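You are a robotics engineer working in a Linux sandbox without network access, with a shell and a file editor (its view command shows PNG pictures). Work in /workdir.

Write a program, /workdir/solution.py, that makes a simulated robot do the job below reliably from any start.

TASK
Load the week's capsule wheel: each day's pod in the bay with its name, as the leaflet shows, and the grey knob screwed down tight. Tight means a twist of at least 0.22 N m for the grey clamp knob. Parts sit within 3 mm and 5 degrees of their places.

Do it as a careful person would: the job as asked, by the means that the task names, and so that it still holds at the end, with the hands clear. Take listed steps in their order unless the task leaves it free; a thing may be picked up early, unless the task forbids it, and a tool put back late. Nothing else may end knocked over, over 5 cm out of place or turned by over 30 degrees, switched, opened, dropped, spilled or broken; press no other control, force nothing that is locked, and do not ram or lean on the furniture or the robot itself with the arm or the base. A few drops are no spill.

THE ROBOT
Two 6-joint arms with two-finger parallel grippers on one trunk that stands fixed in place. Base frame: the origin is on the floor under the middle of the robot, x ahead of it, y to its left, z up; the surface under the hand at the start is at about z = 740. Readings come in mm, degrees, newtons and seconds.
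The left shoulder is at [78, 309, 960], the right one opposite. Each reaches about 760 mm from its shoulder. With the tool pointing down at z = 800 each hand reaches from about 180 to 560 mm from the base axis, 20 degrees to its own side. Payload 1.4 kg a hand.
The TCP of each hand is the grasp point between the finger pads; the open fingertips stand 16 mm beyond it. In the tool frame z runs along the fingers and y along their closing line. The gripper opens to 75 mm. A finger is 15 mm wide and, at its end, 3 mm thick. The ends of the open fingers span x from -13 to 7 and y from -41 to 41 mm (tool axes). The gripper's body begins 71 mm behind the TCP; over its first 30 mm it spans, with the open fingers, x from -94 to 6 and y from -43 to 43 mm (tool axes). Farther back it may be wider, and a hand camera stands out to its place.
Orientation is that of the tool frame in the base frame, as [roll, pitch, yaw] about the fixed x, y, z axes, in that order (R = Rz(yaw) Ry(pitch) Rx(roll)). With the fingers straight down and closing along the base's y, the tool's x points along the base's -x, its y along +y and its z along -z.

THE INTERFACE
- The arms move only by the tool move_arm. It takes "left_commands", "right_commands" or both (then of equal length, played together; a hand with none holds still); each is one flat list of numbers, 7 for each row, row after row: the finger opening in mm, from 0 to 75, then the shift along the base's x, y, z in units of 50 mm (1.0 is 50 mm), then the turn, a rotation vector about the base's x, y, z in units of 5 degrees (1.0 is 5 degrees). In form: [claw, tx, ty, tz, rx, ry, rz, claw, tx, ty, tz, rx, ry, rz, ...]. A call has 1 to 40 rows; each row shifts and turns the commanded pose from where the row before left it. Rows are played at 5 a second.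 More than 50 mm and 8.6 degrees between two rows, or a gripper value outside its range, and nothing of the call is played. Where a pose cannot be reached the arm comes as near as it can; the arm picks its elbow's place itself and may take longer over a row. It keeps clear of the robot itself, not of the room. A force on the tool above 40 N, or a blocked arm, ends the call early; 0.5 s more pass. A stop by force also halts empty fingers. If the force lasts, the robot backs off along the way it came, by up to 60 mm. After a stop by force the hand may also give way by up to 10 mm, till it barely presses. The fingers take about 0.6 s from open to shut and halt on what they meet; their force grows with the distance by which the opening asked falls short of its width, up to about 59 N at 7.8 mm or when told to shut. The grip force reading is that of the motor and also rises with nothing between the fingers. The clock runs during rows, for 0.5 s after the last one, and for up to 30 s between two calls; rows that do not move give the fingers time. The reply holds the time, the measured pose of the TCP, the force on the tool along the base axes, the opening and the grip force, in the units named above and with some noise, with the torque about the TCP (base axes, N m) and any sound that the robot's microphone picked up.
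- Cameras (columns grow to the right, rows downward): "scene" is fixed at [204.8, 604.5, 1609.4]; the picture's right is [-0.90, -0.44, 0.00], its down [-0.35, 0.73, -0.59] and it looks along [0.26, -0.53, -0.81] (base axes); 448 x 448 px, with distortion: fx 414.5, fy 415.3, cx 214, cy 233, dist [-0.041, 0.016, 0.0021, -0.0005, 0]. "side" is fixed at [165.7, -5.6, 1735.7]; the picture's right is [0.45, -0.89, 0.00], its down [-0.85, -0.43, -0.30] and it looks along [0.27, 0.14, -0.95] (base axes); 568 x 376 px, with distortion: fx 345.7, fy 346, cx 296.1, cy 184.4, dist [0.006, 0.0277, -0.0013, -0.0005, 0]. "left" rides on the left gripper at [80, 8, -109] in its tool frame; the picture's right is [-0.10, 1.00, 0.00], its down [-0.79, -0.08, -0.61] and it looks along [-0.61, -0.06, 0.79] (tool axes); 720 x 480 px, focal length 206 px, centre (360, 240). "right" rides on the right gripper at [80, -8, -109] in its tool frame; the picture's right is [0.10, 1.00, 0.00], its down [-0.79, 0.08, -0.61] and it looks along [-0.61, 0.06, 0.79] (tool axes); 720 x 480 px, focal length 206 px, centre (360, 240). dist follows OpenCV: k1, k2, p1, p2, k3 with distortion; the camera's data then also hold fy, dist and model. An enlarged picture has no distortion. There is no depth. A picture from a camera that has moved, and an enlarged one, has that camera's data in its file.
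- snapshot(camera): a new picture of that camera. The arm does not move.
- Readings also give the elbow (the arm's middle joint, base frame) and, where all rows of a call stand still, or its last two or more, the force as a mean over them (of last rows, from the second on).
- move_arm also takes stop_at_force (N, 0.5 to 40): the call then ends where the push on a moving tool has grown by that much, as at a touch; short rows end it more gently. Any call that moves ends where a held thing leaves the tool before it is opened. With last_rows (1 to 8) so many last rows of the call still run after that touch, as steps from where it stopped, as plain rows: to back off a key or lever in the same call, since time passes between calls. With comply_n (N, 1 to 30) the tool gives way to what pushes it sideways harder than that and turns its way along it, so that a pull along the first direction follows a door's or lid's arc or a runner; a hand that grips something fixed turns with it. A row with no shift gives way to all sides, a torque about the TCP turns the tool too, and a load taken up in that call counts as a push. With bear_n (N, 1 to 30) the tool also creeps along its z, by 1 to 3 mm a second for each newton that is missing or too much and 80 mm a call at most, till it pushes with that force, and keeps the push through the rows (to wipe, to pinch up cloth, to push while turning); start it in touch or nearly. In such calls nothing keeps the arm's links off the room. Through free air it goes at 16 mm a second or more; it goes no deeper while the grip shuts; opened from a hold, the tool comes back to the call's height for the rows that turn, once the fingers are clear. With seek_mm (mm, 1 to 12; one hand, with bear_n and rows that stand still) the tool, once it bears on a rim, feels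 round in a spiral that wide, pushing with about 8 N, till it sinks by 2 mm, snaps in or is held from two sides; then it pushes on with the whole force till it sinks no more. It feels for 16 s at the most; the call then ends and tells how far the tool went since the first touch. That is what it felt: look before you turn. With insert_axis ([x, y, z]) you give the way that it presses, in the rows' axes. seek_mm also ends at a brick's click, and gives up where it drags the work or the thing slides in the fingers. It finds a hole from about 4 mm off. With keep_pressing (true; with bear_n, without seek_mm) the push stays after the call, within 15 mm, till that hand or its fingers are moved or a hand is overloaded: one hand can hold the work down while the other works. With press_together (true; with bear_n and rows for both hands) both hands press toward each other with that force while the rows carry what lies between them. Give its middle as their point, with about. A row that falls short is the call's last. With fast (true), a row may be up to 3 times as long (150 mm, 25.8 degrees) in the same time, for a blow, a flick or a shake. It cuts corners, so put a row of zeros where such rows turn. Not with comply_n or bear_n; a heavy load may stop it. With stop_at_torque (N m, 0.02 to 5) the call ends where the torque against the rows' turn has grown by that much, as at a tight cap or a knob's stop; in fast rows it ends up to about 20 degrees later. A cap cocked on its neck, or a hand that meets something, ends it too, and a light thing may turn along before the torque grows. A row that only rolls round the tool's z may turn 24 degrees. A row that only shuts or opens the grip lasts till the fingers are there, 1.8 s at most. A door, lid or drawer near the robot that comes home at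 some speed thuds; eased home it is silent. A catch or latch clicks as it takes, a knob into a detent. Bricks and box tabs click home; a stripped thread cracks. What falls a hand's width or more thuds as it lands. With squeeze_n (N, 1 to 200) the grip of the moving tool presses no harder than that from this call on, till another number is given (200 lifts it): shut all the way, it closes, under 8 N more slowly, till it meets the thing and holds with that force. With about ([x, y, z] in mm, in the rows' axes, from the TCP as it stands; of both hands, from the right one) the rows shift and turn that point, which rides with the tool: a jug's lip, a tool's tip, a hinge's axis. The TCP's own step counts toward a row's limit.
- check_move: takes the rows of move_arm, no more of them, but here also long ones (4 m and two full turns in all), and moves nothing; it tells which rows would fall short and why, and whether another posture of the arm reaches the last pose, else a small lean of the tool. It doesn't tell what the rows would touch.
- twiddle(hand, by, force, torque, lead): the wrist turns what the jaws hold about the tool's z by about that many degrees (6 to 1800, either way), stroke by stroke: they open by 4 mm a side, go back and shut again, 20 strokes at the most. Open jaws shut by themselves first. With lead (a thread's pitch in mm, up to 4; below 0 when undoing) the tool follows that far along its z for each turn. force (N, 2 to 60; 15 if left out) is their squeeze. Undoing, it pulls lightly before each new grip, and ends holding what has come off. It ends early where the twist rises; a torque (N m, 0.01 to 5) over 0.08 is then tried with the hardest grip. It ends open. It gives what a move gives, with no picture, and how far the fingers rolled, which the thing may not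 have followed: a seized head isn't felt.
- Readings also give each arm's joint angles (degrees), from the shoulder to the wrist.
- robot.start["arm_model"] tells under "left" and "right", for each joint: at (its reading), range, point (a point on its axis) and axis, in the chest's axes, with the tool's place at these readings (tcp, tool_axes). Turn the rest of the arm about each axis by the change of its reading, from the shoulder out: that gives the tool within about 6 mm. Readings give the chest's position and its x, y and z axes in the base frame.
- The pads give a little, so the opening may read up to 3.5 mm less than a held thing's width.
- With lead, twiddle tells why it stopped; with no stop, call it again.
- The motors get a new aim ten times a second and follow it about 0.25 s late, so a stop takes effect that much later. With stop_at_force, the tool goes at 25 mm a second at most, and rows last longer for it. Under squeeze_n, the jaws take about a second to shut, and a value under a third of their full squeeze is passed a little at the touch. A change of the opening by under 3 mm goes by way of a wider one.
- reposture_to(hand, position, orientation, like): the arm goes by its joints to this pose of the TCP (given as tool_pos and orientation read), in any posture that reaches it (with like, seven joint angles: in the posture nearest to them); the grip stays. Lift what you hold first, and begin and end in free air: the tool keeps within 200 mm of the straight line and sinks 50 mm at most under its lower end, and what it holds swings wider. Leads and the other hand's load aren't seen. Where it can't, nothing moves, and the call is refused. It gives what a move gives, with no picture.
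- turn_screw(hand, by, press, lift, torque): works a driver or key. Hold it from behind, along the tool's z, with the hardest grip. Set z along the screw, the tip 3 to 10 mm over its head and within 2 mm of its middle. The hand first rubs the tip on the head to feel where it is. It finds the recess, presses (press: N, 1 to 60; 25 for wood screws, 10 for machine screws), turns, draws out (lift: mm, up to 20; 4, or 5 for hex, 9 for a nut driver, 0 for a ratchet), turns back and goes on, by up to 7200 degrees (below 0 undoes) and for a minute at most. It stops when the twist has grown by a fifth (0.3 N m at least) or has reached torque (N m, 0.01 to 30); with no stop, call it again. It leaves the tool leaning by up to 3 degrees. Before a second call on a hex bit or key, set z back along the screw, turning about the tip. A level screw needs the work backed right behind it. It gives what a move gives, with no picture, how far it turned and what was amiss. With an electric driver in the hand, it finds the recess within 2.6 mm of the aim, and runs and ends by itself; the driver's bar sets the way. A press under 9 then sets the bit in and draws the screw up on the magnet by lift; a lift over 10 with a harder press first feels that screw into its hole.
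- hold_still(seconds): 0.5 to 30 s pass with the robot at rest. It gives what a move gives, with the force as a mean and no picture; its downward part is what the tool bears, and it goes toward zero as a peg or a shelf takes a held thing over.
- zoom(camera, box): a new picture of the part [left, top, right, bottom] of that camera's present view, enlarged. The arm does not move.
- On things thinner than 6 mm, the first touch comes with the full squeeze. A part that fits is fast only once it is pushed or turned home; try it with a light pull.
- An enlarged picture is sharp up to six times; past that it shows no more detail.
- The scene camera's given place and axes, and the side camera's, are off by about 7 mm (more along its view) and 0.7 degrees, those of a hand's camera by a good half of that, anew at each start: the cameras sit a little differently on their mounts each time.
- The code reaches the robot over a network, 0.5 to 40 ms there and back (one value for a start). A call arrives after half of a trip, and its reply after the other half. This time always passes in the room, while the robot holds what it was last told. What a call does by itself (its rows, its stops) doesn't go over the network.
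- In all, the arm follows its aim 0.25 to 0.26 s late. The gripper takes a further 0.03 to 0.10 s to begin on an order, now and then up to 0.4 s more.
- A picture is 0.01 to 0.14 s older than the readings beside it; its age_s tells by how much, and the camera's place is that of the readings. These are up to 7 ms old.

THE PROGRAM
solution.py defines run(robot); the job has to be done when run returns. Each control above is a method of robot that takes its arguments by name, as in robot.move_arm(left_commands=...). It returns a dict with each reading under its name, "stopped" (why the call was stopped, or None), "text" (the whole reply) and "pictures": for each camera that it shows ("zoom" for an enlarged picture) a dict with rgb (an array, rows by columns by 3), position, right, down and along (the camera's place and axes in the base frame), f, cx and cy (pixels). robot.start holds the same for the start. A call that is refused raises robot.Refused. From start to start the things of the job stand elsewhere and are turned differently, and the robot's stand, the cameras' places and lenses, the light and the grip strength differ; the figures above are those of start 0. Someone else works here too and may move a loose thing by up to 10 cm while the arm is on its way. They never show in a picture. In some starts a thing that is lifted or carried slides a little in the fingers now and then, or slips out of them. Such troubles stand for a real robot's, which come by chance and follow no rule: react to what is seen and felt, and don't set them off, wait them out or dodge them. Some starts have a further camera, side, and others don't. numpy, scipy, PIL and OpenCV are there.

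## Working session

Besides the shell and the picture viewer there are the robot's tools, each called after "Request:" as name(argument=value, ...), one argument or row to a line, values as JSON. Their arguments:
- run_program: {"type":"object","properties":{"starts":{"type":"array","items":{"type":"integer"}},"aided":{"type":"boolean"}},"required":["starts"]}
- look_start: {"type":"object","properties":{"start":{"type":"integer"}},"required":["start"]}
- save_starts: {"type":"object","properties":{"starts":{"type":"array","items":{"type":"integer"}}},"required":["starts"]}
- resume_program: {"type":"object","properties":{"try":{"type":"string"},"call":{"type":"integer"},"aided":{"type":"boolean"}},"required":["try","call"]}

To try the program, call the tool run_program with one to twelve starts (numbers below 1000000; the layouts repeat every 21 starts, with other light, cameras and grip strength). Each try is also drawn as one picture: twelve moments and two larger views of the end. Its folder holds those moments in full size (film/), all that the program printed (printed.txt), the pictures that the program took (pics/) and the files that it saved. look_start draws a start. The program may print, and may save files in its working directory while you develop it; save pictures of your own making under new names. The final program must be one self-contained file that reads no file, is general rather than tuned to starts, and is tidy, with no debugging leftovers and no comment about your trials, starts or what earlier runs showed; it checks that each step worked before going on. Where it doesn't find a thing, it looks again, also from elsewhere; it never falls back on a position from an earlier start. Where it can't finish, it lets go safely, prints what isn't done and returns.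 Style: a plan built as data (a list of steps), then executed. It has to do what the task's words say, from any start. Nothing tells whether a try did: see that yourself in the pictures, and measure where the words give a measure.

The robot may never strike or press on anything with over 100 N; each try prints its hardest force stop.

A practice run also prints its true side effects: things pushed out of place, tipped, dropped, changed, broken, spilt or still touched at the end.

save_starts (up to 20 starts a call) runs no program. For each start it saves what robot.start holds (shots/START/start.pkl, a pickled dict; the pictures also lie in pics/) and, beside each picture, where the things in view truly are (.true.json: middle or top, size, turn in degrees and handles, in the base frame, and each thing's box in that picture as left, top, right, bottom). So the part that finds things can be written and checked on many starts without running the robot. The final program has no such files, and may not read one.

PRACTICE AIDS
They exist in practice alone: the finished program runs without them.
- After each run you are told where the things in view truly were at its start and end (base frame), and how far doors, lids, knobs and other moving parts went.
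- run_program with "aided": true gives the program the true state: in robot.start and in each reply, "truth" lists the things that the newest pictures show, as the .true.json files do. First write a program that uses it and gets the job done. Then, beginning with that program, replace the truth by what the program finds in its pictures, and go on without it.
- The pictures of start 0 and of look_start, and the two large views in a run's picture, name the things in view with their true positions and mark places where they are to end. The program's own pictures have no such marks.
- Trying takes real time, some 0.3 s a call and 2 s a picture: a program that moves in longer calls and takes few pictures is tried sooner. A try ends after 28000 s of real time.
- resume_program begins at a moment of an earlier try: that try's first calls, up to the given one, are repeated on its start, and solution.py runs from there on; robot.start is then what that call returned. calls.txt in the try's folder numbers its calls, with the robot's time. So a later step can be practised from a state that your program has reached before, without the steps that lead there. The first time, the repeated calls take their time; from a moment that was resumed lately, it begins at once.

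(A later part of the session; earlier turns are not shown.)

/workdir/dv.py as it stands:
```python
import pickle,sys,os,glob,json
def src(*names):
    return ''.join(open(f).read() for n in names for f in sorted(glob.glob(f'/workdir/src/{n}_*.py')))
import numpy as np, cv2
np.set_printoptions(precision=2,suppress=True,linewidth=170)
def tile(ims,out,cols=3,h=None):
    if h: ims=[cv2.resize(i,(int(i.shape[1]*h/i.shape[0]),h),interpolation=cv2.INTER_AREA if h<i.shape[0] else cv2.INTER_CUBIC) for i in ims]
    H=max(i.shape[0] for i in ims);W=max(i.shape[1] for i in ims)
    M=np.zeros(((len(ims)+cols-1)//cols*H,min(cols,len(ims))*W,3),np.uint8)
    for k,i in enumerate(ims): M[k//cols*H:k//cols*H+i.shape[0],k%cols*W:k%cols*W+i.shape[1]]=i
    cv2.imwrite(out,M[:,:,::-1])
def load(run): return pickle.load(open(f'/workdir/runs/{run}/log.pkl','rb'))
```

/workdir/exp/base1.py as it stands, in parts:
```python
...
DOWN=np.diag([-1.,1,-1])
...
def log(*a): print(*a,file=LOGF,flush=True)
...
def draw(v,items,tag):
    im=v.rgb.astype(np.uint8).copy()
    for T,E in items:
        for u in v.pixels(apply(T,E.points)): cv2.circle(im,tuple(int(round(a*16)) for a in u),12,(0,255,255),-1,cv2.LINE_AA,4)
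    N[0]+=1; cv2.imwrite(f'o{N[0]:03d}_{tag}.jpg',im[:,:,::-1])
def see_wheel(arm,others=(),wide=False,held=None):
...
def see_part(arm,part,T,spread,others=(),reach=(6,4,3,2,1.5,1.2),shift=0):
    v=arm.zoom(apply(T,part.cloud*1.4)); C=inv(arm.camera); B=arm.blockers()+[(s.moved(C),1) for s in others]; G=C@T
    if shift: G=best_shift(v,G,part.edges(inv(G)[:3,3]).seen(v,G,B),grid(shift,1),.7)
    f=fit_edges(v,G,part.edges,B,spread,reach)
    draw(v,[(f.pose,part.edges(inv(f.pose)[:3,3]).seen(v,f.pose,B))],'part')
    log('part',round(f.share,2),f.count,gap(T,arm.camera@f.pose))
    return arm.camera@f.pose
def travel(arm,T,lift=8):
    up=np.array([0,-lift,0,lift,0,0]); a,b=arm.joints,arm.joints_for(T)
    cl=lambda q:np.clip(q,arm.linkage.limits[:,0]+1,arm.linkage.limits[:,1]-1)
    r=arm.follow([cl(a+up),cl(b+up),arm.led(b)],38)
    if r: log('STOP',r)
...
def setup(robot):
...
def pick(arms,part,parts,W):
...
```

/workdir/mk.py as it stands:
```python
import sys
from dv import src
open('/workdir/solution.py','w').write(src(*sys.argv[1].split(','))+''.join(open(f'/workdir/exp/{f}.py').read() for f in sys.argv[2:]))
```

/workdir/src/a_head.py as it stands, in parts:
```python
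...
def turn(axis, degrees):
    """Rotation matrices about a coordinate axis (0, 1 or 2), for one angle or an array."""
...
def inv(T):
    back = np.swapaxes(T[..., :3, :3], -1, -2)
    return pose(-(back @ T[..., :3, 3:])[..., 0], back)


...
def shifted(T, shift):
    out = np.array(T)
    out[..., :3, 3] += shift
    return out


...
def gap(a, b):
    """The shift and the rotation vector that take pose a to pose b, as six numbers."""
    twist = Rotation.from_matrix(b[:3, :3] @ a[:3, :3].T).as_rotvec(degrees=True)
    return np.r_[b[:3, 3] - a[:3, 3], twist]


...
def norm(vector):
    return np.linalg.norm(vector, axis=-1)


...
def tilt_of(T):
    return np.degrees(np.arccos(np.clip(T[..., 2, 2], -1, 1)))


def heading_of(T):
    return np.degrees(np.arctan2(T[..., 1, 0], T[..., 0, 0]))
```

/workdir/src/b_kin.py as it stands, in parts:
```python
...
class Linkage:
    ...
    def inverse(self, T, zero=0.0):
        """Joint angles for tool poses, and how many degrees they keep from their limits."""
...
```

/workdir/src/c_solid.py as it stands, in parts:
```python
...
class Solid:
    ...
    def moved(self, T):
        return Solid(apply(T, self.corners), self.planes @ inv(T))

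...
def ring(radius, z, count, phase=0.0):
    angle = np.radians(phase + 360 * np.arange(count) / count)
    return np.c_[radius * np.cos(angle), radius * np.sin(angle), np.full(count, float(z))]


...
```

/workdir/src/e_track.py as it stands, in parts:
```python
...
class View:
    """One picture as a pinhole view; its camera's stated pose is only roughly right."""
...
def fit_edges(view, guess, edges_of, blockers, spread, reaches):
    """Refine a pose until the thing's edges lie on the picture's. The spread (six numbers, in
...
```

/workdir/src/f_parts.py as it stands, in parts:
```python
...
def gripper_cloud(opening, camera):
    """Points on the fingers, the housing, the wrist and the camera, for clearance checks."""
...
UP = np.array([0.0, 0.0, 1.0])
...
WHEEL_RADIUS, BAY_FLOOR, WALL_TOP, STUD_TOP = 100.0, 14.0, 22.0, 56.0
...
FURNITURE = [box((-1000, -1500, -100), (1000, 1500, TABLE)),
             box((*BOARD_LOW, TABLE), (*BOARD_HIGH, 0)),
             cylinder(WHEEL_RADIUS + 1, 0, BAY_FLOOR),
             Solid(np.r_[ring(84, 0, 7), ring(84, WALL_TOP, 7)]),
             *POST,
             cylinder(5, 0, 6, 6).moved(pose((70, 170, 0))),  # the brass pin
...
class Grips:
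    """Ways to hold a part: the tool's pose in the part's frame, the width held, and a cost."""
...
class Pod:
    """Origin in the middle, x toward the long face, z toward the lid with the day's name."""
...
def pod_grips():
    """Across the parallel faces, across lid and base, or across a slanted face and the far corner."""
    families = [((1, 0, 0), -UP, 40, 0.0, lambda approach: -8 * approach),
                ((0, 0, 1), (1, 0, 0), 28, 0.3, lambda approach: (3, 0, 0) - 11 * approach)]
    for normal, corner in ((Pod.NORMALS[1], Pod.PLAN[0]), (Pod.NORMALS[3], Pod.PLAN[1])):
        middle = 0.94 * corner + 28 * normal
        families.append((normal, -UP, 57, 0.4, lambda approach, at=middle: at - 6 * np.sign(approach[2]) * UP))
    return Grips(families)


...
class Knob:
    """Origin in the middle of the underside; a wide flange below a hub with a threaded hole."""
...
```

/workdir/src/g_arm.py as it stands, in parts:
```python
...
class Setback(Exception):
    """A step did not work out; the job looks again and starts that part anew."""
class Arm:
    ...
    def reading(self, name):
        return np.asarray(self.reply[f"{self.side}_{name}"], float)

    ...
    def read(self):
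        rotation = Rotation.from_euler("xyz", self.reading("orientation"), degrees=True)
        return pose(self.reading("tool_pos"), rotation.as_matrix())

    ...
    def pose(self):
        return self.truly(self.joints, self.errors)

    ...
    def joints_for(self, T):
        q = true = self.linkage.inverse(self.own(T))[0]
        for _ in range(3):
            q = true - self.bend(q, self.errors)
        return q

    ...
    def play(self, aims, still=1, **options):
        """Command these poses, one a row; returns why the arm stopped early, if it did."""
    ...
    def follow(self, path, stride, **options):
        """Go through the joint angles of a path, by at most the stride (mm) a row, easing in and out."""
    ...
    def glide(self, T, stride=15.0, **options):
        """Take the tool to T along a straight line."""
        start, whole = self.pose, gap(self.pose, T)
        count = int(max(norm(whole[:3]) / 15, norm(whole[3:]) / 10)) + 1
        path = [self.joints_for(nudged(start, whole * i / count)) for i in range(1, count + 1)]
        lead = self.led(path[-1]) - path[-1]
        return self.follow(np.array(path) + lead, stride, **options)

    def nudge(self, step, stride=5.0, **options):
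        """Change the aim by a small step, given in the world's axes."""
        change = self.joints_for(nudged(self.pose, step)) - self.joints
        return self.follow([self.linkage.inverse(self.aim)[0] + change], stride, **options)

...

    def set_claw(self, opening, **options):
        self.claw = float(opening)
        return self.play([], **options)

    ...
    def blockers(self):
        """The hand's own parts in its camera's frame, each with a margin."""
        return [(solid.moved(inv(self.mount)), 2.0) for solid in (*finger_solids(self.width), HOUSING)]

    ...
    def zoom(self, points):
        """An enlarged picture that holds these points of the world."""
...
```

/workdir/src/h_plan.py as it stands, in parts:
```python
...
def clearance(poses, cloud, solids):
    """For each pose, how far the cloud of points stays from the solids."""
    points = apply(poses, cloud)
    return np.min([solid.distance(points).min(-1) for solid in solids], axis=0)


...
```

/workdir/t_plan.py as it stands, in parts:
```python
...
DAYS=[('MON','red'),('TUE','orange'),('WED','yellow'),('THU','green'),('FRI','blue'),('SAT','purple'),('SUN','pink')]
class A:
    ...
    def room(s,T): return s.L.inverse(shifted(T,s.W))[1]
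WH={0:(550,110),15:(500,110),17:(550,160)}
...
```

```bash
cd /workdir; cat > exp/e7.py <<'E'
def run(robot):
    W,arms,parts=setup(robot); a=arms[0]; out=[]; rng=np.random.default_rng(0)
    see_wheel(a,wide=True)
    offs=rng.uniform(-2,2,(7,2)); offs[:2]=0
    for ci,T in enumerate((pose([-50,10,75],turn(2,60)@DOWN),pose([20,30,75],turn(2,-20)@turn(1,-25)@DOWN))):
        travel(a,shifted(T,20*UP)); see_wheel(a,wide=True)
        J=lambda d:a.joints_for(shifted(T,d))
        top,low=J(22*UP),J(0*UP); Jx,Jy=J([1,0,0])-low,J([0,1,0])-low; FK=a.linkage.forward
        for mode in ('slow','fast','dither1','dither2','shoulder'):
            for o in offs:
                q=low+Jx*o[0]+Jy*o[1]; qt=q+top-low
                a.follow([qt],12,still=0)
                if mode=='slow': a.follow([q],3)
                if mode=='fast': a.follow([q],12)
                A=np.array([.6,.9,1.1,1.2,1,1])*[1,1,-1,1,1,1]
                if mode=='dither1': a.play([FK(q+(qt-q)*h+A*s) for h,s in zip([.7,.4,.2,0,0,0,0,0,0],[1.2,-1.2,1,-.8,.6,-.45,.3,-.15,0])])
                if mode=='dither2': a.play([FK(q+(qt-q)*h+A*s) for h,s in zip([.8,.6,.4,.2,0,0,0,0,0,0,0,0,0],[1,1,-.8,-.8,.6,.6,-.45,-.45,.3,.3,-.2,-.2,0])])
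                if mode=='shoulder':
                    B=np.array([1,0,-2,0,1.5,1.5]); a.follow([qt+B],12,still=0); a.follow([q],3)
                v=a.zoom(ring(105,10,12)); G=inv(a.camera); f=fit_edges(v,G,wheel_edges,a.blockers(),[20,20,20,8,8,8],(4,3,2,1.5,1.2))
                out.append(dict(c=ci,mode=mode,o=o,q=q,qr=a.joints,T=T,model=a.pose,true=inv(f.pose)@inv(a.mount),share=f.share))
    pickle.dump(out,open('log.pkl','wb'))
E
python mk.py a,b,c,e,f,g,h base1 e7
cat > t_rep.py <<'E'
from dv import *
exec(src('a'))
for run in sys.argv[1:]:
  L=load(run)
  for c in(0,1):
    for m in dict.fromkeys(e['mode'] for e in L):
        E=[e for e in L if e['c']==c and e['mode']==m]
        d=np.array([gap(e['T'],e['true'])-np.r_[e['o'],0,0,0,0] for e in E]); r=np.array([gap(e['model'],e['true']) for e in E])
        print(run,c,m.ljust(9),'mean',d.mean(0)[:3],'sd',d.std(0)[:3],'true-model sd',r.std(0)[:3],'joint sd',np.std([e['qr']-e['q'] for e in E],0))
E
```

```text
(no output)
```

Request:
run_program(
  starts=[6,5],
  aided=true,
)

```text
start 6: the program ran to its end; ended at 291 s after 231 calls; force stops 0; side effects: none; picture: runs/012_start6/film.png
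truly, at the start (base frame, mm): red monday pod middle [347.0, 0.0, 754.0], turned 165.0 degrees; orange tuesday pod middle [489.0, 518.0, 754.0], turned -104.0 degrees; yellow wednesday pod middle [660.0, 201.0, 766.0], turned -92.0 degrees; green thursday pod middle [618.0, 463.0, 766.0], turned -15.0 degrees; blue friday pod middle [352.0, 129.0, 754.0], turned -83.0 degrees; purple saturday pod middle [395.0, 485.0, 763.0], turned -100.0 degrees; pink sunday pod middle [370.0, -116.0, 762.0], turned -34.0 degrees; grey clamp knob middle [623.0, 355.0, 763.0], turned 113.0 degrees; pod wheel middle [500.0, 160.0, 780.0], turned -90.0 degrees; dark work board middle [550.0, 160.0, 749.0], turned -90.0 degrees
truly, at the end (base frame, mm): red monday pod middle [347.0, 0.0, 754.0], turned 165.0 degrees; orange tuesday pod middle [489.0, 518.0, 754.0], turned -104.0 degrees; yellow wednesday pod middle [660.0, 201.0, 766.0], turned -92.0 degrees; green thursday pod middle [618.0, 463.0, 766.0], turned -15.0 degrees; blue friday pod middle [352.0, 129.0, 754.0], turned -83.0 degrees; purple saturday pod middle [395.0, 485.0, 763.0], turned -100.0 degrees; pink sunday pod middle [370.0, -116.0, 762.0], turned -34.0 degrees; grey clamp knob middle [623.0, 355.0, 763.0], turned 113.0 degrees; pod wheel middle [500.0, 160.0, 780.0], turned -90.0 degrees; dark work board middle [550.0, 160.0, 749.0], turned -90.0 degrees; leaflet middle [825.0, 172.0, 873.0], turned -91.0 degrees; divider middle [515.0, -450.0, 774.0], turned 0.0 degrees; slotted block middle [515.0, -450.0, 750.0], turned 0.0 degrees; cloth tray middle [275.0, -675.0, 762.0], turned -90.0 degrees

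start 5: the program ran to its end; ended at 294 s after 231 calls; force stops 0; side effects: none; picture: runs/012_start5/film.png
truly, at the start (base frame, mm): red monday pod middle [504.0, -101.0, 766.0], turned -177.0 degrees; orange tuesday pod middle [549.0, 456.0, 754.0], turned 137.0 degrees; yellow wednesday pod middle [592.0, -63.0, 766.0], turned 77.0 degrees; green thursday pod middle [526.0, 272.0, 766.0], turned -161.0 degrees; blue friday pod middle [386.0, -235.0, 754.0], turned 10.0 degrees; purple saturday pod middle [637.0, 370.0, 766.0], turned -20.0 degrees; pink sunday pod middle [646.0, -138.0, 766.0], turned -174.0 degrees; grey clamp knob middle [394.0, 416.0, 763.0], turned -129.0 degrees; pod wheel middle [500.0, 110.0, 780.0], turned -90.0 degrees
truly, at the end (base frame, mm): red monday pod middle [504.0, -101.0, 766.0], turned -177.0 degrees; orange tuesday pod middle [549.0, 456.0, 754.0], turned 137.0 degrees; yellow wednesday pod middle [592.0, -63.0, 766.0], turned 77.0 degrees; green thursday pod middle [526.0, 272.0, 766.0], turned -161.0 degrees; blue friday pod middle [386.0, -235.0, 754.0], turned 10.0 degrees; purple saturday pod middle [637.0, 370.0, 766.0], turned -20.0 degrees; pink sunday pod middle [646.0, -138.0, 766.0], turned -174.0 degrees; grey clamp knob middle [394.0, 416.0, 763.0], turned -129.0 degrees; pod wheel middle [500.0, 110.0, 780.0], turned -90.0 degrees; dark work board middle [550.0, 110.0, 749.0], turned -90.0 degrees; leaflet middle [831.0, 197.0, 873.0], turned -90.0 degrees; divider middle [515.0, -500.0, 774.0], turned 0.0 degrees; slotted block middle [515.0, -500.0, 750.0], turned 0.0 degrees; cloth tray middle [275.0, -725.0, 762.0], turned -90.0 degrees
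```

```bash
cd /workdir; python t_rep.py 012_start6 012_start5
```

```text
012_start6 0 slow      mean [ 0.11 -2.02  4.79] sd [0.4  0.47 0.89] true-model sd [0.15 0.34 0.09] joint sd [0.07 0.08 0.11 0.11 0.03 0.04]
012_start6 0 fast      mean [ 0.   -2.59  5.94] sd [0.25 0.84 0.93] true-model sd [0.27 0.68 0.21] joint sd [0.07 0.19 0.18 0.13 0.01 0.1 ]
012_start6 0 dither1   mean [-0.14 -0.97  1.94] sd [0.61 0.63 0.7 ] true-model sd [0.22 0.44 0.1 ] joint sd [0.1  0.09 0.26 0.21 0.06 0.16]
012_start6 0 dither2   mean [-0.91 -0.78  2.15] sd [0.9  0.61 0.42] true-model sd [0.15 0.42 0.09] joint sd [0.08 0.22 0.4  0.25 0.09 0.11]
012_start6 0 shoulder  mean [-0.92 -0.48  4.25] sd [0.59 0.25 0.54] true-model sd [0.29 0.29 0.23] joint sd [0.06 0.25 0.39 0.29 0.08 0.1 ]
012_start6 1 slow      mean [-1.51 -2.33  6.95] sd [0.22 0.73 0.57] true-model sd [0.21 0.42 0.17] joint sd [0.08 0.1  0.21 0.23 0.04 0.07]
012_start6 1 fast      mean [-1.57 -3.23  7.45] sd [0.68 0.82 0.72] true-model sd [0.18 0.47 0.09] joint sd [0.07 0.17 0.3  0.15 0.05 0.11]
012_start6 1 dither1   mean [-2.35 -3.18  3.73] sd [0.56 0.61 0.53] true-model sd [0.16 0.38 0.14] joint sd [0.09 0.12 0.17 0.15 0.09 0.08]
012_start6 1 dither2   mean [-2.44 -2.26  2.93] sd [0.57 0.51 0.49] true-model sd [0.18 0.41 0.11] joint sd [0.09 0.13 0.26 0.22 0.12 0.09]
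012_start6 1 shoulder  mean [-1.34 -0.81  7.42] sd [0.45 0.57 0.6 ] true-model sd [0.09 0.11 0.07] joint sd [0.04 0.12 0.22 0.21 0.13 0.08]
012_start5 0 slow      mean [1.83 0.9  1.91] sd [0.54 0.87 0.96] true-model sd [0.11 0.31 0.14] joint sd [0.09 0.13 0.19 0.14 0.03 0.11]
012_start5 0 fast      mean [ 1.64 -0.11  0.69] sd [0.4  0.96 0.4 ] true-model sd [0.26 0.71 0.17] joint sd [0.06 0.07 0.17 0.12 0.05 0.11]
012_start5 0 dither1   mean [-0.08 -0.29 -3.13] sd [0.77 0.71 0.82] true-model sd [0.42 0.6  0.18] joint sd [0.07 0.22 0.42 0.29 0.07 0.09]
012_start5 0 dither2   mean [-0.58 -0.84 -4.6 ] sd [0.62 0.71 0.78] true-model sd [0.21 0.31 0.1 ] joint sd [0.06 0.11 0.29 0.22 0.06 0.05]
012_start5 0 shoulder  mean [ 0.36 -0.03 -1.1 ] sd [0.63 0.37 0.6 ] true-model sd [0.17 0.18 0.17] joint sd [0.06 0.14 0.25 0.13 0.08 0.16]
012_start5 1 slow      mean [ 0.4  -0.32 -1.51] sd [0.62 1.24 0.83] true-model sd [0.33 0.79 0.11] joint sd [0.1  0.19 0.28 0.19 0.07 0.12]
012_start5 1 fast      mean [ 1.19 -0.15 -2.06] sd [0.75 0.93 0.52] true-model sd [0.28 0.69 0.13] joint sd [0.03 0.16 0.27 0.17 0.04 0.09]
012_start5 1 dither1   mean [-0.55 -0.2  -6.75] sd [0.56 0.4  1.09] true-model sd [0.19 0.41 0.15] joint sd [0.06 0.17 0.17 0.19 0.08 0.08]
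012_start5 1 dither2   mean [-0.98  0.15 -7.4 ] sd [0.37 0.72 0.95] true-model sd [0.14 0.45 0.12] joint sd [0.04 0.17 0.23 0.25 0.06 0.13]
012_start5 1 shoulder  mean [ 1.41  1.7  -3.94] sd [0.6  0.69 0.85] true-model sd [0.13 0.31 0.17] joint sd [0.1  0.12 0.24 0.27 0.09 0.13]
```

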